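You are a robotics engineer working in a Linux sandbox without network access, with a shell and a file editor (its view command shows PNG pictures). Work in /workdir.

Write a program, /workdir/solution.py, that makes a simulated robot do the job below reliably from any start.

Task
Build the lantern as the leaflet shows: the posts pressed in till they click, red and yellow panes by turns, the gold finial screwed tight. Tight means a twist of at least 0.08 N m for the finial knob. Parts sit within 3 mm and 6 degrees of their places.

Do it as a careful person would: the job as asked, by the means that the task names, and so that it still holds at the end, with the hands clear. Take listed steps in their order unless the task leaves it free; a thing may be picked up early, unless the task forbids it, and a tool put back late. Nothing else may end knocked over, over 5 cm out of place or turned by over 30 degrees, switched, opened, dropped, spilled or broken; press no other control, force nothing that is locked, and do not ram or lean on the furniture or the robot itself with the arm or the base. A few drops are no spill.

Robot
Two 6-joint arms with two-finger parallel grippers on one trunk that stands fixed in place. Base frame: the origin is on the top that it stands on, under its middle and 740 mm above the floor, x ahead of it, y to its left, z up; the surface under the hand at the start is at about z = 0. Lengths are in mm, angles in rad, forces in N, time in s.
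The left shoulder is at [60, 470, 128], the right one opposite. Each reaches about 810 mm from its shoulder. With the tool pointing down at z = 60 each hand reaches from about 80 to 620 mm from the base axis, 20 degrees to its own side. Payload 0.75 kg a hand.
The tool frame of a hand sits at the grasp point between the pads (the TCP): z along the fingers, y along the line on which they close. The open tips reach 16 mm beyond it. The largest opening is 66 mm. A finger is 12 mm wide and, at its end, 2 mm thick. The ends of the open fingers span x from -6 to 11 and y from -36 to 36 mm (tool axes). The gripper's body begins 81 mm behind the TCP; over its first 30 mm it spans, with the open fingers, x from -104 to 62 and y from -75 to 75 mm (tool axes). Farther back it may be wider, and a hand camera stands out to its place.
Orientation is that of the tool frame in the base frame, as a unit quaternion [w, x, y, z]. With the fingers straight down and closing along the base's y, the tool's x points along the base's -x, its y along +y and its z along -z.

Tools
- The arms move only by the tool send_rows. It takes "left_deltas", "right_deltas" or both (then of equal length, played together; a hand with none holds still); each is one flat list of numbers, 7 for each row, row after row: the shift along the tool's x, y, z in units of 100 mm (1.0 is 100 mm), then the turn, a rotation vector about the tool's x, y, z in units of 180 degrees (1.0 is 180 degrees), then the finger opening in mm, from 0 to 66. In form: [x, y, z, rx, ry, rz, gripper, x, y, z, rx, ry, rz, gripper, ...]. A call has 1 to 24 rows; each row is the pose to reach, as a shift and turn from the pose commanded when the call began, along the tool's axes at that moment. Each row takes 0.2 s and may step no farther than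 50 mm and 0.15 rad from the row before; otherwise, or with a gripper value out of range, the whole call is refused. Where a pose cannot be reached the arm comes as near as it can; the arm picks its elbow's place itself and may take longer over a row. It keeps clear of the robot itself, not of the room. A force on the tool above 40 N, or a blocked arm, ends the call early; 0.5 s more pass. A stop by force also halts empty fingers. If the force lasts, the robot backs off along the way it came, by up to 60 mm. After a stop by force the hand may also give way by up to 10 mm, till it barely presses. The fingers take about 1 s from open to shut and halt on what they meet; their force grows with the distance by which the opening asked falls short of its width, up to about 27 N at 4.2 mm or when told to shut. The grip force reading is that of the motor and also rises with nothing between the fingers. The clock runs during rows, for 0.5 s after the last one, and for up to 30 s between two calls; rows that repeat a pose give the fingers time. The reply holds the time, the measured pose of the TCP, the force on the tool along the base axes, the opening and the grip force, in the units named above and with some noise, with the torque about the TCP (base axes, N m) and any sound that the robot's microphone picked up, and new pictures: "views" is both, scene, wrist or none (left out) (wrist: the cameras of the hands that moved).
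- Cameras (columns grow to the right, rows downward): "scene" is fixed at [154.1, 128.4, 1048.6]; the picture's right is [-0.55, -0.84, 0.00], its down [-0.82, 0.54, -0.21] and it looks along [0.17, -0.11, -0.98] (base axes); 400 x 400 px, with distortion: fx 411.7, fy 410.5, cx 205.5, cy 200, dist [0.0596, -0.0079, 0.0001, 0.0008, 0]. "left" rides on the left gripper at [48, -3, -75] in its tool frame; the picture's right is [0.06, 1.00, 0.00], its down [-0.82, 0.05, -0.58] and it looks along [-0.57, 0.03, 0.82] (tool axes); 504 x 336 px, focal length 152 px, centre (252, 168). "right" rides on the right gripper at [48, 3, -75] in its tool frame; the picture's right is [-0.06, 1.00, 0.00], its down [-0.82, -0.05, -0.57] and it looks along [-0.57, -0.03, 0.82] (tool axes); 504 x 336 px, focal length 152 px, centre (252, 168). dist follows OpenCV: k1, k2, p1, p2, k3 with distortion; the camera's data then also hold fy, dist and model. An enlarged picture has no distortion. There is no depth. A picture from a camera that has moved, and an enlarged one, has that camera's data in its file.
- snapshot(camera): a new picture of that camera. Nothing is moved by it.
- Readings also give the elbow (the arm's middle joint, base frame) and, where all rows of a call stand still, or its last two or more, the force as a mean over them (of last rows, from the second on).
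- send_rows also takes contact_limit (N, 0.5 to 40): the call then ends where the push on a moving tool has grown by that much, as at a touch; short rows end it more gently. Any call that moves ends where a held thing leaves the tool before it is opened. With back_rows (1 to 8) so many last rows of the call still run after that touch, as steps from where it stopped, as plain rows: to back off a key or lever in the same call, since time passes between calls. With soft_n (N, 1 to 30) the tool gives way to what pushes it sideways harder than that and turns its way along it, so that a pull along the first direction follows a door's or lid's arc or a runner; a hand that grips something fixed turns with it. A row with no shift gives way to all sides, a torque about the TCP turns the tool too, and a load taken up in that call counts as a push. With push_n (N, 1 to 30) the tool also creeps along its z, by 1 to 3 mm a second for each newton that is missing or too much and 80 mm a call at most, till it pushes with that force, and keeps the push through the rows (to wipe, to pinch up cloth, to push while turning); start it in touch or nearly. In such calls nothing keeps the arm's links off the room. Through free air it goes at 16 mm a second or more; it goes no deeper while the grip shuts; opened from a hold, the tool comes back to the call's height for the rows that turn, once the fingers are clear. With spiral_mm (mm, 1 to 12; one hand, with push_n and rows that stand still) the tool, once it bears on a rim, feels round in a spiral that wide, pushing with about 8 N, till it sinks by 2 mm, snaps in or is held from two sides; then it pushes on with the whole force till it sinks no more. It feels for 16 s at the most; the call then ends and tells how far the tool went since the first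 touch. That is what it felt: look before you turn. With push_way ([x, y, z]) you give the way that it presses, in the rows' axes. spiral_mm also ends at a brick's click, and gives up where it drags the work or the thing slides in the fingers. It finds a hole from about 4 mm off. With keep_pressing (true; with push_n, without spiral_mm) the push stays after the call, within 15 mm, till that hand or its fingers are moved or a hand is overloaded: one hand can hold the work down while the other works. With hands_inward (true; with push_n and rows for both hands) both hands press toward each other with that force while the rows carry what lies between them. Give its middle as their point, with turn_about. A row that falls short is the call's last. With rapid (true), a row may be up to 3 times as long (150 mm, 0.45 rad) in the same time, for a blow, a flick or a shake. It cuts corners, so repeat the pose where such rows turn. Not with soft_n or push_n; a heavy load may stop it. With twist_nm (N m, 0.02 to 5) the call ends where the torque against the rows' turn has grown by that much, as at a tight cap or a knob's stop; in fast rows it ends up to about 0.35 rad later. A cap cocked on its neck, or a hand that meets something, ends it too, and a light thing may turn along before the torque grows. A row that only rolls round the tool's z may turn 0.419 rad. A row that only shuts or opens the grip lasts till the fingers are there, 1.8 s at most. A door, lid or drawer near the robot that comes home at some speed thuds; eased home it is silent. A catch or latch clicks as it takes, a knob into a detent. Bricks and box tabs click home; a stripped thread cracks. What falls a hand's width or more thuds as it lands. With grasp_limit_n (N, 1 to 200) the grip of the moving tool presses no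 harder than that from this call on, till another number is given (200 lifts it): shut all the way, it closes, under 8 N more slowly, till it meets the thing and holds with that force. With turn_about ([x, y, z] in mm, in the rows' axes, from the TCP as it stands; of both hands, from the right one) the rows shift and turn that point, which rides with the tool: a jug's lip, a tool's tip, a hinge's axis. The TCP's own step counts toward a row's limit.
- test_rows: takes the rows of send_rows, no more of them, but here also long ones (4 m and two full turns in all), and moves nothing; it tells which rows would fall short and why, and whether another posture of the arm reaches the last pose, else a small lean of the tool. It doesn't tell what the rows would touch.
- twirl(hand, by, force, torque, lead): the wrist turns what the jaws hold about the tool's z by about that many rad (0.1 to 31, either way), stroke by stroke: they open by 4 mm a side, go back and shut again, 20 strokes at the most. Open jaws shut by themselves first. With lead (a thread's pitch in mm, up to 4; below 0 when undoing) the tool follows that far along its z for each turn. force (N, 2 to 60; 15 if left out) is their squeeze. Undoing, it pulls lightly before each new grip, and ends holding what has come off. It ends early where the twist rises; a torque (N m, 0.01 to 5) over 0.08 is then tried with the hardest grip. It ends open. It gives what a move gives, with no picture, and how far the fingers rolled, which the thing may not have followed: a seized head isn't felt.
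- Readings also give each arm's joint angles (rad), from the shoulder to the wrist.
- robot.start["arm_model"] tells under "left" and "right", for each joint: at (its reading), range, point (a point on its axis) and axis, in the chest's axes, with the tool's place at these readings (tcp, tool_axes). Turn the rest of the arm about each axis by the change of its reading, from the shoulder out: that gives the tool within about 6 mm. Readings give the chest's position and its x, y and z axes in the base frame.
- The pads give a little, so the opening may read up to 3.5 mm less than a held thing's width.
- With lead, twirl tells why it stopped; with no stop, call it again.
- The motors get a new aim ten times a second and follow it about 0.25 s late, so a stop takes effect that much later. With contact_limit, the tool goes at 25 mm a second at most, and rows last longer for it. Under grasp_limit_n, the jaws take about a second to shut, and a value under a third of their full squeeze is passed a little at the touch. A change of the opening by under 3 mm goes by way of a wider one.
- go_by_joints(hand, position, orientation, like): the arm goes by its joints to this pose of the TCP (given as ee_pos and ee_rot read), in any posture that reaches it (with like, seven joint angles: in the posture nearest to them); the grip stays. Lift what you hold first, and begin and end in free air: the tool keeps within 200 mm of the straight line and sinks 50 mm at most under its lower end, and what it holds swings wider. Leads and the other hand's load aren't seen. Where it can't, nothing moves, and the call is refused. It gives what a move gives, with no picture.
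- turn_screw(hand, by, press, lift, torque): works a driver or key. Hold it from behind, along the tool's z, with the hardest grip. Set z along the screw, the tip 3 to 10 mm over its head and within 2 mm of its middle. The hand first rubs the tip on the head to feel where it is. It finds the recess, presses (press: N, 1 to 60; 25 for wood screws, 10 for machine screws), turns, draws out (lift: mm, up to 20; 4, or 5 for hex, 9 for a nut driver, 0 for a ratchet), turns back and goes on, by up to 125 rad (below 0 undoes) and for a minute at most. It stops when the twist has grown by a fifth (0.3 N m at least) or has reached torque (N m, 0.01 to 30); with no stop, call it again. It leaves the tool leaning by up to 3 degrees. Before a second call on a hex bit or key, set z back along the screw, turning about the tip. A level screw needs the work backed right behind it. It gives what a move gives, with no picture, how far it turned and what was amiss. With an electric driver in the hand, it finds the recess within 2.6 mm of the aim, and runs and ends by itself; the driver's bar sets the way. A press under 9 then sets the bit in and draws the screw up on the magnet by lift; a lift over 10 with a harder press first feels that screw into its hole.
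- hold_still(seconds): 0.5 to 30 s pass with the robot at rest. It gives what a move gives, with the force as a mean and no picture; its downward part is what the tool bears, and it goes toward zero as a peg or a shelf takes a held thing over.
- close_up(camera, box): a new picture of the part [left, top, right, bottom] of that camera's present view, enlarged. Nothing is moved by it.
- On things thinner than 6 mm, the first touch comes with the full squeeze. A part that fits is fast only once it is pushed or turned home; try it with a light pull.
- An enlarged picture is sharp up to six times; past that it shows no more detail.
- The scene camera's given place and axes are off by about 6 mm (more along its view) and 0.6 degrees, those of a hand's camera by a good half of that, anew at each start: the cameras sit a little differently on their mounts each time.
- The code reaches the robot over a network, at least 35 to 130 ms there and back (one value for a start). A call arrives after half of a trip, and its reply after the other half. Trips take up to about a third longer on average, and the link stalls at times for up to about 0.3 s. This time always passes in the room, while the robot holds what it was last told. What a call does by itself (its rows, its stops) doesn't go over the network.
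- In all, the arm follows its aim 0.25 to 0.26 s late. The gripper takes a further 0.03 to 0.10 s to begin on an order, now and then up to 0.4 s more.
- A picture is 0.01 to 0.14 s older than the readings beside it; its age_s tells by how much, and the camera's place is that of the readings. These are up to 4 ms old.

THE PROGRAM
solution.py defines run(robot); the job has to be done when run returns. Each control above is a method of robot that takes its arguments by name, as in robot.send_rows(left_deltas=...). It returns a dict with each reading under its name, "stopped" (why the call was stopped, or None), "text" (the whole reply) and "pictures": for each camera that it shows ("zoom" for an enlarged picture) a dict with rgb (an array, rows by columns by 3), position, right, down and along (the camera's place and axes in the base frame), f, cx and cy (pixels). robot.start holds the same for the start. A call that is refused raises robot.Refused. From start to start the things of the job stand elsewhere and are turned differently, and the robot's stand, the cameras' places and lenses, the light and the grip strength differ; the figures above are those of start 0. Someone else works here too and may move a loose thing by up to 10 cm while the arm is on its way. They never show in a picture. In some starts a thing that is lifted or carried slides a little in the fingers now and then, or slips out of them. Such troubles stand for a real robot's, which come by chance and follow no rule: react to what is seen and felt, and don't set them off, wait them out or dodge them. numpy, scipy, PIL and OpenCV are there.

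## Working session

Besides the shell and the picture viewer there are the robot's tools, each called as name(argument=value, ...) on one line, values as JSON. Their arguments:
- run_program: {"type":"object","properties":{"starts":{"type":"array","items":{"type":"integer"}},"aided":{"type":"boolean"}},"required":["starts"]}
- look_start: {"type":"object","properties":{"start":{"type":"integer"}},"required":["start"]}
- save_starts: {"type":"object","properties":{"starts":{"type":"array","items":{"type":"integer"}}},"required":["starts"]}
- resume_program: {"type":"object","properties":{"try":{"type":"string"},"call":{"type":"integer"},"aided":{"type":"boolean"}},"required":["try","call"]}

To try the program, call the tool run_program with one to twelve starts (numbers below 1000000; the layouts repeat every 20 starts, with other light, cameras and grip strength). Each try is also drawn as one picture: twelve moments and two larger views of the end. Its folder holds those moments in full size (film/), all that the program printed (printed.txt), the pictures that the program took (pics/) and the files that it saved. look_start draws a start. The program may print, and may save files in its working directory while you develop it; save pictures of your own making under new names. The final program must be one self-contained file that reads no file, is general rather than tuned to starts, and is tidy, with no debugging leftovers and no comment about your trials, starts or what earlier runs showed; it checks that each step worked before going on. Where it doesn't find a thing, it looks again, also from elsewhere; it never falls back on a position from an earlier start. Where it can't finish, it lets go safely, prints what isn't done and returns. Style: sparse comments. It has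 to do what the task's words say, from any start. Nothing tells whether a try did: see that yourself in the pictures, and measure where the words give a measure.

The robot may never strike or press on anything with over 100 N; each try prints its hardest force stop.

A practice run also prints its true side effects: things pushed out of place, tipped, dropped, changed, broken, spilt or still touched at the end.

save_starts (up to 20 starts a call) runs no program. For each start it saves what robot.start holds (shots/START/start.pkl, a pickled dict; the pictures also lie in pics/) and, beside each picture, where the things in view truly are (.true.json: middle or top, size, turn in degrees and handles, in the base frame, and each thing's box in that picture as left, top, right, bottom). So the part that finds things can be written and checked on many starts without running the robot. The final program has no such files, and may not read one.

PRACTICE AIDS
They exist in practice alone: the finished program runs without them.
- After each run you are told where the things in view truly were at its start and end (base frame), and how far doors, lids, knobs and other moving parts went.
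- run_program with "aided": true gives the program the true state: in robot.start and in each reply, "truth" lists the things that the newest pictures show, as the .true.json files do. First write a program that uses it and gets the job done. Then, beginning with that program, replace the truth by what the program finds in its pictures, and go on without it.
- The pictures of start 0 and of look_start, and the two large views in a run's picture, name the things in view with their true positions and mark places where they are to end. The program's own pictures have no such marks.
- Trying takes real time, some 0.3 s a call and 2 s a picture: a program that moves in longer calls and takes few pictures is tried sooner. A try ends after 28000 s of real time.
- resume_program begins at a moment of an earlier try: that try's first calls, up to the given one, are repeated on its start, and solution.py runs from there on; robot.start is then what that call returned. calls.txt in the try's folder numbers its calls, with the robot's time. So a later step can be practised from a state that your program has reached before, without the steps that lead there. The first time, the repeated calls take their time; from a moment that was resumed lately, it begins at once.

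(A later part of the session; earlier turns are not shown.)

run_program(starts=[0,13,14,10,15,16,17,18,19,1,2,3])

```text
start 0: the program ran to its end; ended at 1154 s after 717 calls; force stops 0; side effects: none; picture: runs/028_start0/film.png
truly, at the start (base frame, mm): electric candle middle [451.0, -21.0, 36.0], turned -78.0 degrees; red pane middle [397.0, -265.0, 71.0], turned -86.0 degrees; red pane middle [438.0, -262.0, 71.0], turned -86.0 degrees; yellow pane middle [443.0, -342.0, 71.0], turned -86.0 degrees; red pane middle [483.0, -260.0, 71.0], turned -86.0 degrees; yellow pane middle [488.0, -339.0, 71.0], turned -86.0 degrees; lantern frame middle [191.0, 188.0, 7.0], turned -35.0 degrees; lantern roof middle [187.0, -296.0, 35.0], turned 13.0 degrees; lantern post middle [404.0, 239.0, 79.0], turned 110.0 degrees; lantern post middle [422.0, 190.0, 79.0], turned 110.0 degrees; lantern post middle [440.0, 142.0, 79.0], turned 110.0 degrees; lantern post middle [453.0, 257.0, 79.0], turned 110.0 degrees; lantern post middle [471.0, 208.0, 79.0], turned 110.0 degrees; lantern post middle [489.0, 160.0, 79.0], turned 110.0 degrees; finial knob middle [326.0, -220.0, 22.0], turned 84.0 degrees; post holder middle [447.0, 199.0, 9.0], turned -70.0 degrees
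truly, at the end (base frame, mm): electric candle middle [285.0, -69.0, 54.0], turned -64.0 degrees; yellow pane middle [256.0, -18.0, 84.0], turned -151.0 degrees; yellow pane middle [255.0, -120.0, 84.0], turned -31.0 degrees; red pane middle [314.0, -120.0, 84.0], turned -151.0 degrees; lantern frame middle [285.0, -69.0, 159.0], turned -31.0 degrees; lantern roof middle [285.0, -69.0, 192.0], turned 27.0 degrees; lantern post middle [284.0, -138.0, 92.0], turned 74.0 degrees; lantern post middle [343.0, -104.0, 92.0], turned 89.0 degrees; lantern post middle [226.0, -103.0, 92.0], turned 60.0 degrees; lantern post middle [286.0, -1.0, 92.0], turned 75.0 degrees; lantern post middle [226.0, -35.0, 92.0], turned 74.0 degrees; finial knob middle [285.0, -69.0, 239.0], turned 85.0 degrees; front stop middle [264.0, 400.0, 30.0], turned -90.0 degrees; front stop middle [264.0, 468.0, 30.0], turned -90.0 degrees; small yellow cup middle [350.0, 372.0, 30.0], turned -65.0 degrees; small red cup middle [350.0, 460.0, 30.0], turned -90.0 degrees
done
time 1153.7 placed 16

start 13: the program ran to its end; ended at 1248 s after 793 calls; force stops 0; side effects: none; picture: runs/028_start13/film.png
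truly, at the start (base frame, mm): electric candle middle [518.0, -32.0, 36.0], turned -27.0 degrees; red pane middle [406.0, -224.0, 71.0], turned -74.0 degrees; yellow pane middle [425.0, -302.0, 71.0], turned -74.0 degrees; red pane middle [446.0, -212.0, 71.0], turned -74.0 degrees; yellow pane middle [468.0, -289.0, 71.0], turned -74.0 degrees; red pane middle [489.0, -200.0, 71.0], turned -74.0 degrees; yellow pane middle [511.0, -277.0, 71.0], turned -74.0 degrees; lantern frame middle [98.0, 205.0, 7.0], turned 75.0 degrees; lantern roof middle [197.0, -305.0, 35.0], turned 51.0 degrees; lantern post middle [356.0, 278.0, 79.0], turned 72.0 degrees; lantern post middle [340.0, 229.0, 79.0], turned 72.0 degrees; lantern post middle [325.0, 179.0, 79.0], turned 72.0 degrees; lantern post middle [406.0, 262.0, 79.0], turned 72.0 degrees; lantern post middle [390.0, 213.0, 79.0], turned 72.0 degrees; lantern post middle [374.0, 163.0, 79.0], turned 72.0 degrees; finial knob middle [448.0, -97.0, 22.0], turned 123.0 degrees
truly, at the end (base frame, mm): electric candle middle [285.0, -21.0, 54.0], turned 3.0 degrees; red pane middle [315.0, 31.0, 84.0], turned -30.0 degrees; red pane middle [226.0, -20.0, 84.0], turned -90.0 degrees; yellow pane middle [256.0, -71.0, 84.0], turned -30.0 degrees; red pane middle [314.0, -71.0, 84.0], turned 30.0 degrees; lantern frame middle [285.0, -20.0, 159.0], turned 89.0 degrees; lantern roof middle [285.0, -20.0, 192.0], turned 88.0 degrees; lantern post middle [285.0, -88.0, 92.0], turned 29.0 degrees; lantern post middle [344.0, -54.0, 92.0], turned 60.0 degrees; lantern post middle [226.0, -54.0, 92.0], turned 45.0 degrees; lantern post middle [344.0, 14.0, 92.0], turned 29.0 degrees; lantern post middle [227.0, 14.0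, 92.0], turned 45.0 degrees; lantern post middle [286.0, 48.0, 92.0], turned 61.0 degrees; finial knob middle [285.0, -20.0, 239.0], turned 126.0 degrees; front stop middle [264.0, 450.0, 30.0], turned -90.0 degrees; small yellow cup middle [350.0, 422.0, 30.0], turned -65.0 degrees
done
time 1247.7 placed 16

start 14: the program ran to its end; ended at 745 s after 452 calls; force stops 0; side effects: none; picture: runs/028_start14/film.png
truly, at the start (base frame, mm): electric candle middle [476.0, -36.0, 36.0], turned -35.0 degrees; red pane middle [418.0, -197.0, 71.0], turned -85.0 degrees; yellow pane middle [422.0, -277.0, 71.0], turned -85.0 degrees; red pane middle [460.0, -193.0, 71.0], turned -85.0 degrees; yellow pane middle [467.0, -273.0, 71.0], turned -85.0 degrees; red pane middle [505.0, -189.0, 71.0], turned -85.0 degrees; yellow pane middle [512.0, -269.0, 71.0], turned -85.0 degrees; lantern frame middle [168.0, 219.0, 7.0], turned 175.0 degrees; lantern roof middle [278.0, -340.0, 35.0], turned 110.0 degrees; lantern post middle [357.0, 209.0, 79.0], turned 127.0 degrees; lantern post middle [388.0, 168.0, 79.0], turned 127.0 degrees; lantern post middle [420.0, 126.0, 79.0], turned 127.0 degrees; lantern post middle [399.0, 241.0, 79.0], turned 127.0 degrees; lantern post middle [430.0, 199.0, 79.0], turned 127.0 degrees; lantern post middle [461.0, 158.0, 79.0], turned 127.0 degrees; finial knob middle [344.0, -158.0, 22.0], turned 126.0 degrees
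truly, at the end (base frame, mm): electric candle middle [286.0, -20.0, 54.0], turned -20.0 degrees; red pane middle [315.0, 31.0, 84.0], turned -30.0 degrees; yellow pane middle [256.0, 31.0, 84.0], turned -150.0 degrees; red pane middle [226.0, -20.0, 84.0], turned -90.0 degrees; yellow pane middle [256.0, -71.0, 84.0], turned -30.0 degrees; red pane middle [505.0, -189.0, 71.0], turned -85.0 degrees; yellow pane middle [511.0, -269.0, 71.0], turned -85.0 degrees; lantern frame middle [168.0, 219.0, 7.0], turned 175.0 degrees; lantern roof middle [278.0, -340.0, 35.0], turned 110.0 degrees; lantern post middle [285.0, -88.0, 92.0], turned 93.0 degrees; lantern post middle [344.0, -54.0, 92.0], turned 108.0 degrees; lantern post middle [226.0, 14.0, 92.0], turned 106.0 degrees; lantern post middle [344.0, 14.0, 92.0], turned 107.0 degrees; lantern post middle [226.0, -54.0, 92.0], turned 93.0 degrees; lantern post middle [285.0, 48.0, 92.0], turned 107.0 degrees; finial knob middle [344.0, -158.0, 22.0], turned 126.0 degrees
Trouble no arm can bring the pane to its place
time 744.5 placed 11

start 10: the program ran to its end; ended at 1247 s after 895 calls; force stops 0; side effects: none; picture: runs/028_start10/film.png
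truly, at the start (base frame, mm): electric candle middle [551.0, 237.0, 36.0], turned -129.0 degrees; red pane middle [418.0, -300.0, 71.0], turned -91.0 degrees; yellow pane middle [413.0, -380.0, 71.0], turned -91.0 degrees; red pane middle [459.0, -301.0, 71.0], turned -91.0 degrees; yellow pane middle [458.0, -381.0, 71.0], turned -91.0 degrees; red pane middle [504.0, -302.0, 71.0], turned -91.0 degrees; yellow pane middle [503.0, -382.0, 71.0], turned -91.0 degrees; lantern frame middle [150.0, 222.0, 7.0], turned 59.0 degrees; lantern roof middle [85.0, -195.0, 35.0], turned 107.0 degrees; lantern post middle [404.0, 273.0, 79.0], turned 79.0 degrees; lantern post middle [394.0, 222.0, 79.0], turned 79.0 degrees; lantern post middle [385.0, 171.0, 79.0], turned 79.0 degrees; lantern post middle [455.0, 264.0, 79.0], turned 79.0 degrees; lantern post middle [445.0, 212.0, 79.0], turned 79.0 degrees; lantern post middle [436.0, 161.0, 79.0], turned 79.0 degrees; finial knob middle [402.0, -149.0, 22.0], turned -36.0 degrees
truly, at the end (base frame, mm): electric candle middle [285.0, -71.0, 54.0], turned -161.0 degrees; red pane middle [313.0, -19.0, 84.0], turned -30.0 degrees; yellow pane middle [255.0, -19.0, 84.0], turned -150.0 degrees; red pane middle [222.0, -70.0, 84.0], turned -90.0 degrees; yellow pane middle [256.0, -121.0, 84.0], turned 150.0 degrees; red pane middle [315.0, -121.0, 84.0], turned -150.0 degrees; yellow pane middle [343.0, -69.0, 84.0], turned -90.0 degrees; lantern frame middle [150.0, 222.0, 7.0], turned 59.0 degrees; lantern roof middle [85.0, -195.0, 35.0], turned 107.0 degrees; lantern post middle [226.0, -105.0, 92.0], turned 29.0 degrees; lantern post middle [285.0, -138.0, 92.0], turned 30.0 degrees; lantern post middle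 [344.0, -104.0, 92.0], turned 64.0 degrees; lantern post middle [343.0, -36.0, 92.0], turned 44.0 degrees; lantern post middle [226.0, -37.0, 92.0], turned 45.0 degrees; lantern post middle [284.0, -2.0, 92.0], turned 63.0 degrees; finial knob middle [402.0, -149.0, 22.0], turned -36.0 degrees
Trouble the base is not where it was
time 1246.6 placed 13

start 15: the program ran to its end; ended at 1338 s after 891 calls; force stops 0; side effects: none; picture: runs/028_start15/film.png
truly, at the start (base frame, mm): electric candle middle [513.0, 9.0, 36.0], turned 156.0 degrees; red pane middle [397.0, -254.0, 71.0], turned -88.0 degrees; yellow pane middle [396.0, -334.0, 71.0], turned -88.0 degrees; red pane middle [438.0, -252.0, 71.0], turned -88.0 degrees; yellow pane middle [441.0, -332.0, 71.0], turned -88.0 degrees; red pane middle [483.0, -250.0, 71.0], turned -88.0 degrees; yellow pane middle [486.0, -330.0, 71.0], turned -88.0 degrees; lantern frame middle [182.0, 184.0, 7.0], turned 144.0 degrees; lantern roof middle [175.0, -304.0, 35.0], turned 28.0 degrees; lantern post middle [441.0, 219.0, 79.0], turned 77.0 degrees; lantern post middle [430.0, 169.0, 79.0], turned 77.0 degrees; lantern post middle [418.0, 118.0, 79.0], turned 77.0 degrees; lantern post middle [492.0, 207.0, 79.0], turned 77.0 degrees; lantern post middle [480.0, 157.0, 79.0], turned 77.0 degrees; lantern post middle [468.0, 106.0, 79.0], turned 77.0 degrees; finial knob middle [337.0, 128.0, 22.0], turned -66.0 degrees
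truly, at the end (base frame, mm): electric candle middle [286.0, -70.0, 54.0], turned 171.0 degrees; yellow pane middle [256.0, -121.0, 84.0], turned -31.0 degrees; red pane middle [315.0, -122.0, 84.0], turned -151.0 degrees; lantern frame middle [286.0, -71.0, 159.0], turned 149.0 degrees; lantern roof middle [286.0, -72.0, 192.0], turned 88.0 degrees; lantern post middle [285.0, -139.0, 92.0], turned 29.0 degrees; lantern post middle [345.0, -106.0, 92.0], turned 59.0 degrees; lantern post middle [227.0, -103.0, 92.0], turned 45.0 degrees; lantern post middle [346.0, -38.0, 92.0], turned 44.0 degrees; finial knob middle [286.0, -72.0, 239.0], turned -91.0 degrees; front stop middle [264.0, 400.0, 30.0], turned -90.0 degrees; front stop middle [264.0, 468.0, 30.0], turned -90.0 degrees; small yellow cup middle [350.0, 372.0, 30.0], turned -65.0 degrees; small red cup middle [350.0, 460.0, 30.0], turned -90.0 degrees; yellow price ticket middle [216.0, 400.0, 23.0], turned -90.0 degrees; red price ticket middle [216.0, 468.0, 23.0], turned -90.0 degrees
done
time 1338.1 placed 16

start 16: the program ran to its end; ended at 1269 s after 899 calls; force stops 0; side effects: none; picture: runs/028_start16/film.png
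truly, at the start (base frame, mm): electric candle middle [413.0, -148.0, 36.0], turned -92.0 degrees; red pane middle [391.0, -273.0, 71.0], turned -84.0 degrees; yellow pane middle [396.0, -353.0, 71.0], turned -84.0 degrees; red pane middle [433.0, -269.0, 71.0], turned -84.0 degrees; yellow pane middle [441.0, -349.0, 71.0], turned -84.0 degrees; red pane middle [478.0, -265.0, 71.0], turned -84.0 degrees; yellow pane middle [486.0, -344.0, 71.0], turned -84.0 degrees; lantern frame middle [219.0, 144.0, 7.0], turned -80.0 degrees; lantern roof middle [137.0, -306.0, 35.0], turned 80.0 degrees; lantern post middle [381.0, 199.0, 79.0], turned 101.0 degrees; lantern post middle [391.0, 148.0, 79.0], turned 101.0 degrees; lantern post middle [401.0, 97.0, 79.0], turned 101.0 degrees; lantern post middle [432.0, 209.0, 79.0], turned 101.0 degrees; lantern post middle [442.0, 158.0, 79.0], turned 101.0 degrees; lantern post middle [452.0, 107.0, 79.0], turned 101.0 degrees; finial knob middle [541.0, 159.0, 22.0], turned -124.0 degrees
truly, at the end (base frame, mm): electric candle middle [285.0, -70.0, 54.0], turned -76.0 degrees; red pane middle [314.0, -19.0, 84.0], turned -30.0 degrees; yellow pane middle [256.0, -19.0, 84.0], turned -150.0 degrees; red pane middle [226.0, -70.0, 84.0], turned -90.0 degrees; yellow pane middle [254.0, -124.0, 84.0], turned -30.0 degrees; red pane middle [315.0, -121.0, 84.0], turned 30.0 degrees; yellow pane middle [342.0, -71.0, 84.0], turned -90.0 degrees; lantern frame middle [219.0, 144.0, 7.0], turned -80.0 degrees; lantern roof middle [137.0, -306.0, 35.0], turned 80.0 degrees; lantern post middle [285.0, -138.0, 92.0], turned 74.0 degrees; lantern post middle [226.0, -104.0, 92.0], turned 75.0 degrees; lantern post middle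 [344.0, -36.0, 92.0], turned 86.0 degrees; lantern post middle [344.0, -104.0, 92.0], turned 76.0 degrees; lantern post middle [285.0, -2.0, 92.0], turned 77.0 degrees; lantern post middle [226.0, -36.0, 92.0], turned 74.0 degrees; finial knob middle [541.0, 159.0, 22.0], turned -124.0 degrees
Trouble the base is not where it was
time 1268.8 placed 13

start 17: the program ran to its end; ended at 1293 s after 838 calls; force stops 0; side effects: none; picture: runs/028_start17/film.png
truly, at the start (base frame, mm): electric candle middle [430.0, -24.0, 36.0], turned -73.0 degrees; red pane middle [382.0, -265.0, 71.0], turned -90.0 degrees; yellow pane middle [378.0, -345.0, 71.0], turned -90.0 degrees; red pane middle [423.0, -265.0, 71.0], turned -90.0 degrees; yellow pane middle [423.0, -345.0, 71.0], turned -90.0 degrees; red pane middle [468.0, -265.0, 71.0], turned -90.0 degrees; yellow pane middle [468.0, -345.0, 71.0], turned -90.0 degrees; lantern frame middle [186.0, 171.0, 7.0], turned 140.0 degrees; lantern roof middle [158.0, -300.0, 35.0], turned -17.0 degrees; lantern post middle [427.0, 207.0, 79.0], turned 125.0 degrees; lantern post middle [457.0, 164.0, 79.0], turned 125.0 degrees; lantern post middle [486.0, 122.0, 79.0], turned 125.0 degrees; lantern post middle [470.0, 237.0, 79.0], turned 125.0 degrees; lantern post middle [499.0, 194.0, 79.0], turned 125.0 degrees; lantern post middle [529.0, 151.0, 79.0], turned 125.0 degrees; finial knob middle [426.0, -148.0, 22.0], turned -74.0 degrees
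truly, at the end (base frame, mm): electric candle middle [286.0, -69.0, 54.0], turned -59.0 degrees; yellow pane middle [257.0, -19.0, 84.0], turned -150.0 degrees; red pane middle [227.0, -70.0, 84.0], turned -90.0 degrees; yellow pane middle [256.0, -121.0, 84.0], turned -30.0 degrees; red pane middle [315.0, -121.0, 84.0], turned -150.0 degrees; lantern frame middle [286.0, -69.0, 159.0], turned 150.0 degrees; lantern roof middle [286.0, -69.0, 192.0], turned 28.0 degrees; lantern post middle [285.0, -138.0, 92.0], turned 90.0 degrees; lantern post middle [345.0, -36.0, 92.0], turned 104.0 degrees; lantern post middle [227.0, -104.0, 92.0], turned 73.0 degrees; lantern post middle [227.0, -36.0, 92.0], turned 74.0 degrees; lantern post middle [286.0, -2.0, 92.0], turned 105.0 degrees; finial knob middle [286.0, -69.0, 239.0], turned -103.0 degrees; front stop middle [264.0, 400.0, 30.0], turned -90.0 degrees; front stop middle [264.0, 468.0, 30.0], turned -90.0 degrees; yellow price ticket middle [216.0, 400.0, 23.0], turned -90.0 degrees
done
time 1293.2 placed 16

start 18: the program ran to its end; ended at 670 s after 406 calls; force stops 0; side effects: none; picture: runs/028_start18/film.png
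truly, at the start (base frame, mm): electric candle middle [463.0, -70.0, 36.0], turned -88.0 degrees; red pane middle [406.0, -262.0, 71.0], turned -83.0 degrees; yellow pane middle [413.0, -342.0, 71.0], turned -83.0 degrees; red pane middle [448.0, -257.0, 71.0], turned -83.0 degrees; yellow pane middle [457.0, -336.0, 71.0], turned -83.0 degrees; red pane middle [492.0, -252.0, 71.0], turned -83.0 degrees; yellow pane middle [502.0, -331.0, 71.0], turned -83.0 degrees; lantern frame middle [263.0, 169.0, 7.0], turned 107.0 degrees; lantern roof middle [233.0, -324.0, 35.0], turned 109.0 degrees; lantern post middle [436.0, 127.0, 79.0], turned 102.0 degrees; lantern post middle [447.0, 77.0, 79.0], turned 102.0 degrees; lantern post middle [458.0, 26.0, 79.0], turned 102.0 degrees; lantern post middle [487.0, 138.0, 79.0], turned 102.0 degrees; lantern post middle [498.0, 88.0, 79.0], turned 102.0 degrees; lantern post middle [509.0, 37.0, 79.0], turned 102.0 degrees; finial knob middle [394.0, -451.0, 22.0], turned -23.0 degrees
truly, at the end (base frame, mm): electric candle middle [286.0, -70.0, 54.0], turned -73.0 degrees; red pane middle [317.0, -16.0, 84.0], turned -30.0 degrees; yellow pane middle [256.0, -19.0, 84.0], turned -150.0 degrees; red pane middle [227.0, -70.0, 84.0], turned -90.0 degrees; yellow pane middle [257.0, -120.0, 84.0], turned -30.0 degrees; red pane middle [492.0, -252.0, 71.0], turned -83.0 degrees; yellow pane middle [502.0, -331.0, 71.0], turned -83.0 degrees; lantern frame middle [263.0, 169.0, 7.0], turned 107.0 degrees; lantern roof middle [233.0, -324.0, 35.0], turned 109.0 degrees; lantern post middle [344.0, -104.0, 92.0], turned 90.0 degrees; lantern post middle [226.0, -104.0, 92.0], turned 74.0 degrees; lantern post middle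 [285.0, -138.0, 92.0], turned 105.0 degrees; lantern post middle [344.0, -36.0, 92.0], turned 75.0 degrees; lantern post middle [226.0, -36.0, 92.0], turned 75.0 degrees; lantern post middle [285.0, -2.0, 92.0], turned 90.0 degrees; finial knob middle [394.0, -451.0, 22.0], turned -23.0 degrees
Trouble no arm can bring the pane to its place
time 670.3 placed 11

start 19: the program ran to its end; ended at 653 s after 404 calls; force stops 0; side effects: none; picture: runs/028_start19/film.png
truly, at the start (base frame, mm): electric candle middle [520.0, -72.0, 36.0], turned 146.0 degrees; red pane middle [418.0, -187.0, 71.0], turned -94.0 degrees; yellow pane middle [409.0, -267.0, 71.0], turned -94.0 degrees; red pane middle [459.0, -190.0, 71.0], turned -94.0 degrees; yellow pane middle [454.0, -270.0, 71.0], turned -94.0 degrees; red pane middle [504.0, -194.0, 71.0], turned -94.0 degrees; yellow pane middle [498.0, -274.0, 71.0], turned -94.0 degrees; lantern frame middle [152.0, 212.0, 7.0], turned 86.0 degrees; lantern roof middle [272.0, -415.0, 35.0], turned -82.0 degrees; lantern post middle [469.0, 123.0, 79.0], turned 93.0 degrees; lantern post middle [472.0, 71.0, 79.0], turned 93.0 degrees; lantern post middle [475.0, 19.0, 79.0], turned 93.0 degrees; lantern post middle [521.0, 126.0, 79.0], turned 93.0 degrees; lantern post middle [524.0, 74.0, 79.0], turned 93.0 degrees; lantern post middle [527.0, 22.0, 79.0], turned 93.0 degrees; finial knob middle [406.0, 79.0, 22.0], turned -167.0 degrees
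truly, at the end (base frame, mm): electric candle middle [286.0, -70.0, 54.0], turned 160.0 degrees; red pane middle [316.0, -20.0, 84.0], turned -31.0 degrees; yellow pane middle [258.0, -20.0, 84.0], turned -150.0 degrees; red pane middle [305.0, -180.0, 9.0], turned 106.0 degrees; yellow pane middle [331.0, -181.0, 3.0], turned 114.0 degrees; red pane middle [276.0, -217.0, 15.0], turned -117.0 degrees; yellow pane middle [528.0, -171.0, 3.0], turned 168.0 degrees; lantern frame middle [152.0, 212.0, 7.0], turned 86.0 degrees; lantern roof middle [272.0, -415.0, 35.0], turned -82.0 degrees; lantern post middle [344.0, -105.0, 92.0], turned 73.0 degrees; lantern post middle [227.0, -103.0, 92.0], turned 58.0 degrees; lantern post middle [285.0, -138.0, 92.0], turned 102.0 degrees; lantern post middle [345.0, -37.0, 92.0], turned 73.0 degrees; lantern post middle [227.0, -35.0, 92.0], turned 57.0 degrees; lantern post middle [286.0, -2.0, 92.0], turned 72.0 degrees; finial knob middle [406.0, 79.0, 22.0], turned -167.0 degrees
Trouble the pane is not to be seen
time 652.7 placed 9

start 1: the program ran to its end; ended at 1201 s after 740 calls; force stops 0; side effects: none; picture: runs/028_start1/film.png
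truly, at the start (base frame, mm): electric candle middle [489.0, 118.0, 36.0], turned -14.0 degrees; red pane middle [376.0, -261.0, 71.0], turned -73.0 degrees; yellow pane middle [396.0, -339.0, 71.0], turned -73.0 degrees; red pane middle [416.0, -249.0, 71.0], turned -73.0 degrees; yellow pane middle [439.0, -325.0, 71.0], turned -73.0 degrees; red pane middle [459.0, -236.0, 71.0], turned -73.0 degrees; yellow pane middle [482.0, -312.0, 71.0], turned -73.0 degrees; lantern frame middle [157.0, 164.0, 7.0], turned 99.0 degrees; lantern roof middle [188.0, -290.0, 35.0], turned -18.0 degrees; lantern post middle [363.0, 243.0, 79.0], turned 96.0 degrees; lantern post middle [369.0, 192.0, 79.0], turned 96.0 degrees; lantern post middle [374.0, 140.0, 79.0], turned 96.0 degrees; lantern post middle [414.0, 249.0, 79.0], turned 96.0 degrees; lantern post middle [420.0, 197.0, 79.0], turned 96.0 degrees; lantern post middle [426.0, 146.0, 79.0], turned 96.0 degrees; finial knob middle [288.0, 124.0, 22.0], turned -159.0 degrees
truly, at the end (base frame, mm): red pane middle [225.0, -70.0, 84.0], turned -90.0 degrees; yellow pane middle [255.0, -121.0, 84.0], turned -30.0 degrees; red pane middle [314.0, -121.0, 84.0], turned -150.0 degrees; lantern frame middle [284.0, -70.0, 159.0], turned 90.0 degrees; lantern roof middle [284.0, -70.0, 192.0], turned 28.0 degrees; lantern post middle [284.0, -138.0, 92.0], turned 30.0 degrees; lantern post middle [343.0, -104.0, 92.0], turned 86.0 degrees; lantern post middle [225.0, -36.0, 92.0], turned 73.0 degrees; lantern post middle [225.0, -104.0, 92.0], turned 61.0 degrees; lantern post middle [343.0, -36.0, 92.0], turned 75.0 degrees; finial knob middle [284.0, -70.0, 239.0], turned -156.0 degrees; front stop middle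 [264.0, 400.0, 30.0], turned -90.0 degrees; front stop middle [264.0, 468.0, 30.0], turned -90.0 degrees; small yellow cup middle [350.0, 372.0, 30.0], turned -65.0 degrees; small red cup middle [350.0, 460.0, 30.0], turned -90.0 degrees; yellow price ticket middle [216.0, 400.0, 23.0], turned -90.0 degrees
done
time 1200.8 placed 16

start 2: the program ran to its end; ended at 1148 s after 749 calls; force stops 0; side effects: none; picture: runs/028_start2/film.png
truly, at the start (base frame, mm): electric candle middle [432.0, -78.0, 36.0], turned -50.0 degrees; red pane middle [405.0, -268.0, 71.0], turned -72.0 degrees; yellow pane middle [426.0, -345.0, 71.0], turned -72.0 degrees; red pane middle [444.0, -255.0, 71.0], turned -72.0 degrees; yellow pane middle [469.0, -331.0, 71.0], turned -72.0 degrees; red pane middle [487.0, -241.0, 71.0], turned -72.0 degrees; yellow pane middle [512.0, -317.0, 71.0], turned -72.0 degrees; lantern frame middle [143.0, 247.0, 7.0], turned 169.0 degrees; lantern roof middle [230.0, -251.0, 35.0], turned 111.0 degrees; lantern post middle [397.0, 263.0, 79.0], turned 68.0 degrees; lantern post middle [378.0, 215.0, 79.0], turned 68.0 degrees; lantern post middle [359.0, 166.0, 79.0], turned 68.0 degrees; lantern post middle [445.0, 244.0, 79.0], turned 68.0 degrees; lantern post middle [426.0, 196.0, 79.0], turned 68.0 degrees; lantern post middle [407.0, 147.0, 79.0], turned 68.0 degrees; finial knob middle [410.0, 64.0, 22.0], turned -83.0 degrees
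truly, at the end (base frame, mm): electric candle middle [285.0, -34.0, 54.0], turned -42.0 degrees; red pane middle [318.0, 10.0, 84.0], turned -36.0 degrees; yellow pane middle [340.0, -41.0, 84.0], turned -96.0 degrees; red pane middle [227.0, -28.0, 84.0], turned -96.0 degrees; yellow pane middle [260.0, 23.0, 84.0], turned -156.0 degrees; red pane middle [310.0, -92.0, 84.0], turned -156.0 degrees; yellow pane middle [249.0, -85.0, 84.0], turned -36.0 degrees; lantern frame middle [321.0, 40.0, 116.0], turned 127.0 degrees; lantern roof middle [349.0, 108.0, 54.0], turned -122.0 degrees; lantern post middle [340.0, -74.0, 92.0], turned 37.0 degrees; lantern post middle [278.0, -102.0, 92.0], turned 37.0 degrees; lantern post middle [223.0, -62.0, 92.0], turned 39.0 degrees; lantern post middle [347.0, -7.0, 92.0], turned 22.0 degrees; lantern post middle [230.0, 6.0, 92.0], turned 40.0 degrees; lantern post middle [292.0, 33.0, 92.0], turned 35.0 degrees; finial knob middle [350.0, 109.0, 106.0], turned -38.0 degrees
Trouble the finial is not to be seen
time 1147.9 placed 15

start 3: the program ran to its end; ended at 773 s after 475 calls; force stops 0; side effects: lantern pane is still touched; picture: runs/028_start3/film.png
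truly, at the start (base frame, mm): electric candle middle [483.0, 278.0, 36.0], turned -163.0 degrees; red pane middle [322.0, -210.0, 71.0], turned -81.0 degrees; yellow pane middle [331.0, -289.0, 71.0], turned -81.0 degrees; red pane middle [363.0, -203.0, 71.0], turned -81.0 degrees; yellow pane middle [375.0, -282.0, 71.0], turned -81.0 degrees; red pane middle [407.0, -196.0, 71.0], turned -81.0 degrees; yellow pane middle [420.0, -275.0, 71.0], turned -81.0 degrees; lantern frame middle [207.0, 237.0, 7.0], turned -84.0 degrees; lantern roof middle [60.0, -227.0, 35.0], turned 1.0 degrees; lantern post middle [341.0, 268.0, 79.0], turned 101.0 degrees; lantern post middle [351.0, 217.0, 79.0], turned 101.0 degrees; lantern post middle [360.0, 166.0, 79.0], turned 101.0 degrees; lantern post middle [392.0, 278.0, 79.0], turned 101.0 degrees; lantern post middle [402.0, 227.0, 79.0], turned 101.0 degrees; lantern post middle [412.0, 176.0, 79.0], turned 101.0 degrees; finial knob middle [243.0, -182.0, 22.0], turned -169.0 degrees
truly, at the end (base frame, mm): electric candle middle [283.0, -21.0, 54.0], turned 139.0 degrees; red pane middle [309.0, 28.0, 84.0], turned -28.0 degrees; yellow pane middle [269.0, -418.0, 245.0], turned -163.0 degrees; red pane middle [363.0, -203.0, 71.0], turned -81.0 degrees; yellow pane middle [375.0, -282.0, 71.0], turned -81.0 degrees; red pane middle [408.0, -196.0, 71.0], turned -81.0 degrees; yellow pane middle [420.0, -275.0, 71.0], turned -81.0 degrees; lantern frame middle [207.0, 237.0, 7.0], turned -84.0 degrees; lantern roof middle [60.0, -227.0, 35.0], turned 1.0 degrees; lantern post middle [285.0, -89.0, 92.0], turned 61.0 degrees; lantern post middle [225.0, -57.0, 92.0], turned 75.0 degrees; lantern post middle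 [223.0, 11.0, 92.0], turned 76.0 degrees; lantern post middle [343.0, -53.0, 92.0], turned 75.0 degrees; lantern post middle [341.0, 15.0, 92.0], turned 76.0 degrees; lantern post middle [280.0, 47.0, 92.0], turned 76.0 degrees; finial knob middle [243.0, -182.0, 22.0], turned -169.0 degrees
Trouble the pane does not go into its place
time 773.2 placed 8
```

```bash
cd /workdir/runs; for s in 0 13 14 10 15 16 17 18 19 1 2 3; do echo "## $s"; grep -E "TROUBLE|<(send|go|hold)" 028_start$s/trace.txt | grep -v "snap \|torque grew" | cut -c1-135; done; awk '/install pane 9/,0' 028_start19/trace.txt | cut -c1-150 | head -20
```

```text
## 0
## 13
## 14
[447 732s] TROUBLE no arm can bring the pane to its place ['build', 'put_panes', 'install', 'install', 'fetch']
## 10
[891 1237s] TROUBLE the base is not where it was ['build', 'put_frame', 'install', 'install', 'check_carrier']
## 15
## 16
[895 1260s] TROUBLE the base is not where it was ['body', 'build', 'put_frame', 'straighten_panes', 'check_carrier']
## 17
## 18
[401 658s] TROUBLE no arm can bring the pane to its place ['build', 'put_panes', 'install', 'install', 'fetch']
## 19
[400 643s] TROUBLE the pane is not to be seen ['put_panes', 'install', 'install', 'fetch', 'search_for']
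## 1
## 2
[700 1074s]    <send_rows>  stopped in row 7 (left hand): the held thing left the tool; the commanded pose is now the measured one
[700 1074s] TROUBLE left arm stopped: stopped in row 7 (left hand): the held thing left the tool; the commanded pose is now the measure
[745 1138s] TROUBLE the finial is not to be seen ['put_finial', 'install', 'install', 'recover', 'search_for']
## 3
[403 652s] TROUBLE the pane does not go into its place ['build', 'put_panes', 'install', 'install', 'fit_in']
[471 765s] TROUBLE the pane does not go into its place ['put_panes', 'install', 'install', 'recover', 'fit_in']
[352 565s] === install pane 9
[355 572s]   fit sight pane slack 6 moved [0.12 1.58 0.12] [-0.02  0.   -0.02] share 0.00 good 0 at [ 460.23 -191.07    5.12]
[355 572s] take pane red right False gap 19.9 lean 7 hold dev 
[366 589s] find pane 0.23 [ 262.71 -198.55] -25
[400 643s] find pane 0.2 [ 592.6 -184.4] 19
[400 643s] TROUBLE the pane is not to be seen ['put_panes', 'install', 'install', 'fetch', 'search_for']
[400 643s] checkpoint fail
[404 653s] real time 768 cpu 32
```

```bash
cd /workdir/runs; awk '/install frame/,0' 028_start2/trace.txt | grep -v "same\|load \[" | cut -c1-150 | head -64
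```

```text
[582 879s] === install frame 13
[587 891s]   fit sight_lantern slack 5 moved [ 0.76  0.7  -0.13] [-0.1   0.02 -0.03] share 0.79 good 223 at [296.61 -24.61  29.87]
[590 897s]   fit sight frame slack 6 moved [-0.2  -0.44 -0.02] [-0.01  0.32 -0.22] share 0.97 good 139 at [154.8  241.56  -0.02]
[592 899s]   fit sight frame slack 2.5 moved [ 0.01 -0.41  0.06] [0.09 0.09 0.03] share 0.98 good 124 at [154.8  241.16   0.04]
[594 903s] take frame brown left True gap 32.1 lean 0 hold dev [ 0.13 -0.22 -0.12 -0.09 -0.05  0.  ]
[596 905s]   fit sight_load frame slack 3 moved [-0.32  0.42 -0.3 ] [-0.57 -0.34  0.12] share 0.95 good 83 at [154.31 240.41  33.43]
[599 912s]   fit sight_load frame slack 3 moved [0.2  0.04 0.31] [ 0.53 -0.35  0.02] share 0.90 good 78 at [295.7  -24.09 185.08]
[599 912s] line_up [296.61 -24.61 152.  ] q [ 1.18  0.44  1.02 -0.04  1.68 -1.48] gap 32.1
[601 916s]   peck 6.19 off [-0.08  0.47]
[602 918s]   press 1 short [ 0.34 -0.92 -1.02]  F [1.3, -3.9, 6.0] gap 32.1
[605 922s] LET GO left [296.61 -24.61 152.  ]
[606 922s]   fit sight_seated frame slack 3 moved [-0.11 -0.84 -0.1 ] [ 0.13  0.32 -0.05] share 0.95 good 126 at [296.5  -25.45 151.9 ]
[606 922s] seated frame [296.61 -24.61] [-0.85  0.07 -0.1 ]
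[606 922s] checkpoint 14
[606 922s] === install roof 14
[612 935s]   fit sight frame slack 5 moved [-0.23 -0.77  0.13] [-0.05  0.06  0.06] share 0.97 good 190 at [296.37 -25.38 152.13]
[615 940s]   fit sight roof slack 6 moved [-1.   -0.25 -0.12] [-0.02 -0.02  3.62] share 0.94 good 189 at [ 239.5  -254.75   -0.12]
[617 943s]   fit sight roof slack 2.5 moved [0.25 0.16 0.19] [-0.01 -0.03  0.01] share 0.91 good 174 at [ 239.75 -254.59    0.07]
[619 947s] take roof red right True gap 27.2 lean 14 hold dev [ 0.41  0.    0.15  0.   -0.    0.  ]
[621 950s]   fit sight_load roof slack 3 moved [-0.27 -0.01  0.37] [-0.04  0.1  -0.32] share 0.97 good 126 at [ 239.02 -255.09   30.55]
[625 958s]   fit sight_load roof slack 3 moved [ 0.08 -0.02 -0.06] [0.1  0.13 0.14] share 0.92 good 121 at [297.86 -26.33 183.45]
[625 958s] line_up [296.37 -25.38 157.  ] q [ 1.03  0.39  1.    0.16  1.58 -0.55] gap 27.2
[630 966s]   peck 5.87 off [ 0.49 -0.22]
[631 968s]   press 1 short [0.96 1.23 0.73]  F [5.2, 7.8, 11.8] gap 27.2
[634 972s] LET GO right [296.37 -25.38 157.  ]
[635 972s]   fit sight_seated roof slack 3 moved [0.85 0.93 0.54] [0.48 0.09 0.06] share 0.92 good 180 at [297.22 -24.46 157.54]
[635 972s] seated roof [296.37 -25.38] [ 0.63 -0.9   0.53]
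[635 972s] checkpoint 15
[635 972s] === install finial 15
[640 982s]   fit sight roof slack 5 moved [2.26 0.05 0.25] [-0.19 -0.2   0.23] share 0.88 good 188 at [298.63 -25.33 157.25]
[643 989s]   fit sight finial slack 6 moved [-0.22  0.67 -0.7 ] [ 0.01 -0.1  -0.  ] share 0.80 good 60 at [422.78  60.17  -0.7 ]
[645 991s]   fit sight finial slack 2.5 moved [-0.73 -0.1  -0.28] [ 0.04 -0.    0.  ] share 0.79 good 63 at [422.06  60.07  -0.98]
[647 996s] take finial yellow left True gap 25.5 lean 28 hold dev [-0.69  0.    0.87  0.    0.1   0.  ]
[651 1002s]   fit sight_load finial slack 3 moved [ 0.16 -0.73  0.77] [-0.93 -0.04 -0.  ] share 0.80 good 49 at [422.9   72.38  91.28]
[654 1007s]   fit sight_load finial slack 3 moved [ 2.38 -3.41 -0.86] [-2.08 -1.6  -0.01] share 0.77 good 47 at [300.44 -28.28 247.89]
[657 1012s]   fit sight_load finial slack 3 moved [-0.22  0.19  0.2 ] [0.51 0.38 0.  ] share 0.78 good 45 at [373.43 100.39  86.99]
[660 1018s]   fit sight_load finial slack 3 moved [ 2.54 -3.56 -1.04] [-2.45 -1.81 -0.01] share 0.74 good 45 at [299.62 -28.04 246.69]
[661 1018s]   fit sight roof slack 2 moved [0.19 0.36 0.33] [-0.13 -0.21 -0.14] share 0.83 good 138 at [298.82 -24.98 157.33]
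[661 1018s] line_up [298.6  -24.84 217.33] q [ 1.18  0.33  1.04 -0.1   1.29  0.1 ] gap 25.5
[665 1024s]   peck 0.87 off [ 0.05 -1.08]
[669 1030s]   peck -3.2 off [0.38 0.96]
[674 1036s]   peck -2.92 off [ 1.17 -0.45]
[676 1039s]   peck -3.08 off [-0.05  0.56]
[681 1045s]   peck -2.91 off [ 0.37 -1.36]
[686 1051s]   peck -2.88 off [ 0.91 -1.72]
[690 1056s]   peck -2.98 off [ 1.12 -2.18]
[695 1062s]   peck 0.98 off [ 1.37 -1.18]
[699 1069s]   fit sight_load finial slack 3 moved [ 1.01  1.24 -1.5 ] [-0.28 -0.56  0.08] share 0.11 good 10 at [401.09 117.39  89.78]
[699 1069s]   fit sight_load finial slack 3 moved [ 0.06  3.13 -1.16] [-0.09  0.24  0.12] share 0.20 good 18 at [400.14 119.29  90.12]
[700 1074s]    <send_rows>  stopped in row 7 (left hand): the held thing left the tool; the commanded pose is now the measured one
[700 1074s] TROUBLE left arm stopped: stopped in row 7 (left hand): the held thing left the tool; the commanded pose is now the measured one ['new', '
[713 1090s] find finial 0.27 [401.28  90.66] 0
[745 1138s] find finial 0.49 [362.5 404.5] 0
[745 1138s] TROUBLE the finial is not to be seen ['put_finial', 'install', 'install', 'recover', 'search_for']
[745 1138s] checkpoint fail
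[749 1148s] real time 1464 cpu 70
```

```bash
cd /workdir/dev; wc -l parts/*; cat build.sh; cat x15.py; ls /workdir/runs | tail -20
```

```text
   92 parts/00_head.py
  298 parts/10_arm.py
  202 parts/20_vision.py
  205 parts/30_shapes.py
  109 parts/40_room.py
  119 parts/50_spot.py
  243 parts/60_job.py
  309 parts/70_handle.py
  144 parts/80_build.py
 1721 total
#!/bin/bash
# build.sh [experiment file]
cd /workdir/dev; cat parts/*.py > lib.py
if [ -n "$1" ]; then cat lib.py harness.py $1 > ../solution.py; else cp lib.py ../solution.py; fi; python3 -m py_compile ../solution.py
def f2(x): return np.round(x,2)
def rel(job,T): return f2(gap_between(job.base.T,T)[:3])
_best_fit=best_fit
def best_fit(sights,guess,doubt,slack,starts=()):
    fit=_best_fit(sights,guess,doubt,slack,starts)
    who=sys._getframe(1).f_code.co_name; th=sys._getframe(1).f_locals.get('thing'); name=who+(' '+th.kind.name if th else '')
    v=sights[0][0]
    E=np.vstack([moved(fit.T,shape(apply(inv(fit.T),v.T[:3,3]))) for _,shape in sights])
    H.R.note('fit',name,v,E,guess,fit.T,fit.share,fit.seen)
    d=gap_between(guess,fit.T); R=guess[:3,:3]
    if slack==1: say('  same',fit.good); return fit
    say('  fit',name,'slack',slack,'moved',f2(R@d[:3]),f2(R@d[3:]/DEG),'share %.2f good %d'%(fit.share,fit.good),'at',f2(fit.T[:3,3]))
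    return fit
@after(Survey,'find')
def _(r,s,group,span): say('find',group[0].kind.name,round(r[0],2),f2(r[1][:2,3]),round(yaw_of(r[1])/DEG))
@after(Job,'calibrate')
def _(r,job,a,s): say(a.hand,len(s),a.error*np.r_[[57.3]*6,K6,1,1,1],job.base.T[:3,3],yaw_of(job.base.T)/DEG)
@after(Job,'peck')
def _(r,job,arm,touch): say('  peck',f2(r),'off',f2((arm.held()-touch)[:2,3]))
@after(Arm,'press')
def _(r,arm,T,point,force,*a): say('  press',force,'short',f2(arm.held()[:3,3]-(T@arm.hold)[:3,3]),arm.heard,'F',H.R.last[arm.hand+'_contact_force'],'gap',arm.gap)
@after(Arm,'roll')
def _(r,arm,by,*a,**k): say('  roll',f2(by),r[0],round(r[1],3),'q6',round(arm.q[5],3),'gap',arm.gap,'z',f2(arm.tool()[:3,3]))
@after(Job,'take')
def _(r,job,arm,thing,grip): say('take',thing.kind.name,thing.tint,arm.hand,r,'gap',arm.gap,'lean',round(np.arccos(-grip[2,2])/DEG),'hold dev',f2(gap_between(inv(grip),arm.hold)*K6) if r else '')
@after(Job,'let_go')
def _(r,job,arm,seat,P): say('LET GO',arm.hand,f2(P[:3,3]))
@after(Job,'line_up')
def _(r,job,arm,seat,show): say('line_up',f2(r[:3,3]),'q',f2(arm.q),'gap',arm.gap)
@after(Job,'sight_seated')
def _(r,job,arm,thing): say('seated',thing.kind.name,f2(thing.T[:2,3]),None if r is None else f2(r))
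@after(Job,'sight_load')
def _(r,job,arm): say('load',f2(gap_between(arm.hold,r[0])*K6),r[1])
_init=Trouble.__init__
def _tr(s,*a): _init(s,*a); say('TROUBLE',*a,[f.name for f in traceback.extract_stack()[-6:-1]])
Trouble.__init__=_tr
_install=Job.install
def install(job,things,seat):
    n=sum(t.placed for t in job.things)
    if sys._getframe(1).f_code.co_name!='pass_on' and not(things[0].kind is PANE and things[0].seat is not None and things[0].seat.carrier): checkpoint(job,str(n))
    say('=== install',things[0].kind.name,n)
    return _install(job,things,seat)
Job.install=install
def body(job):
    try:
        job.build(); print('done')
    except Trouble as e:
        print('Trouble',e); checkpoint(job,'fail')
    job.withdraw()
    print('time',H.R.last['time'],'placed',sum(t.placed for t in job.things))
run=guarded(body)
025_start0
025_start10
025_start12
025_start13
025_start14
025_start4
026_start4
027_start4
028_start0
028_start1
028_start10
028_start13
028_start14
028_start15
028_start16
028_start17
028_start18
028_start19
028_start2
028_start3
```

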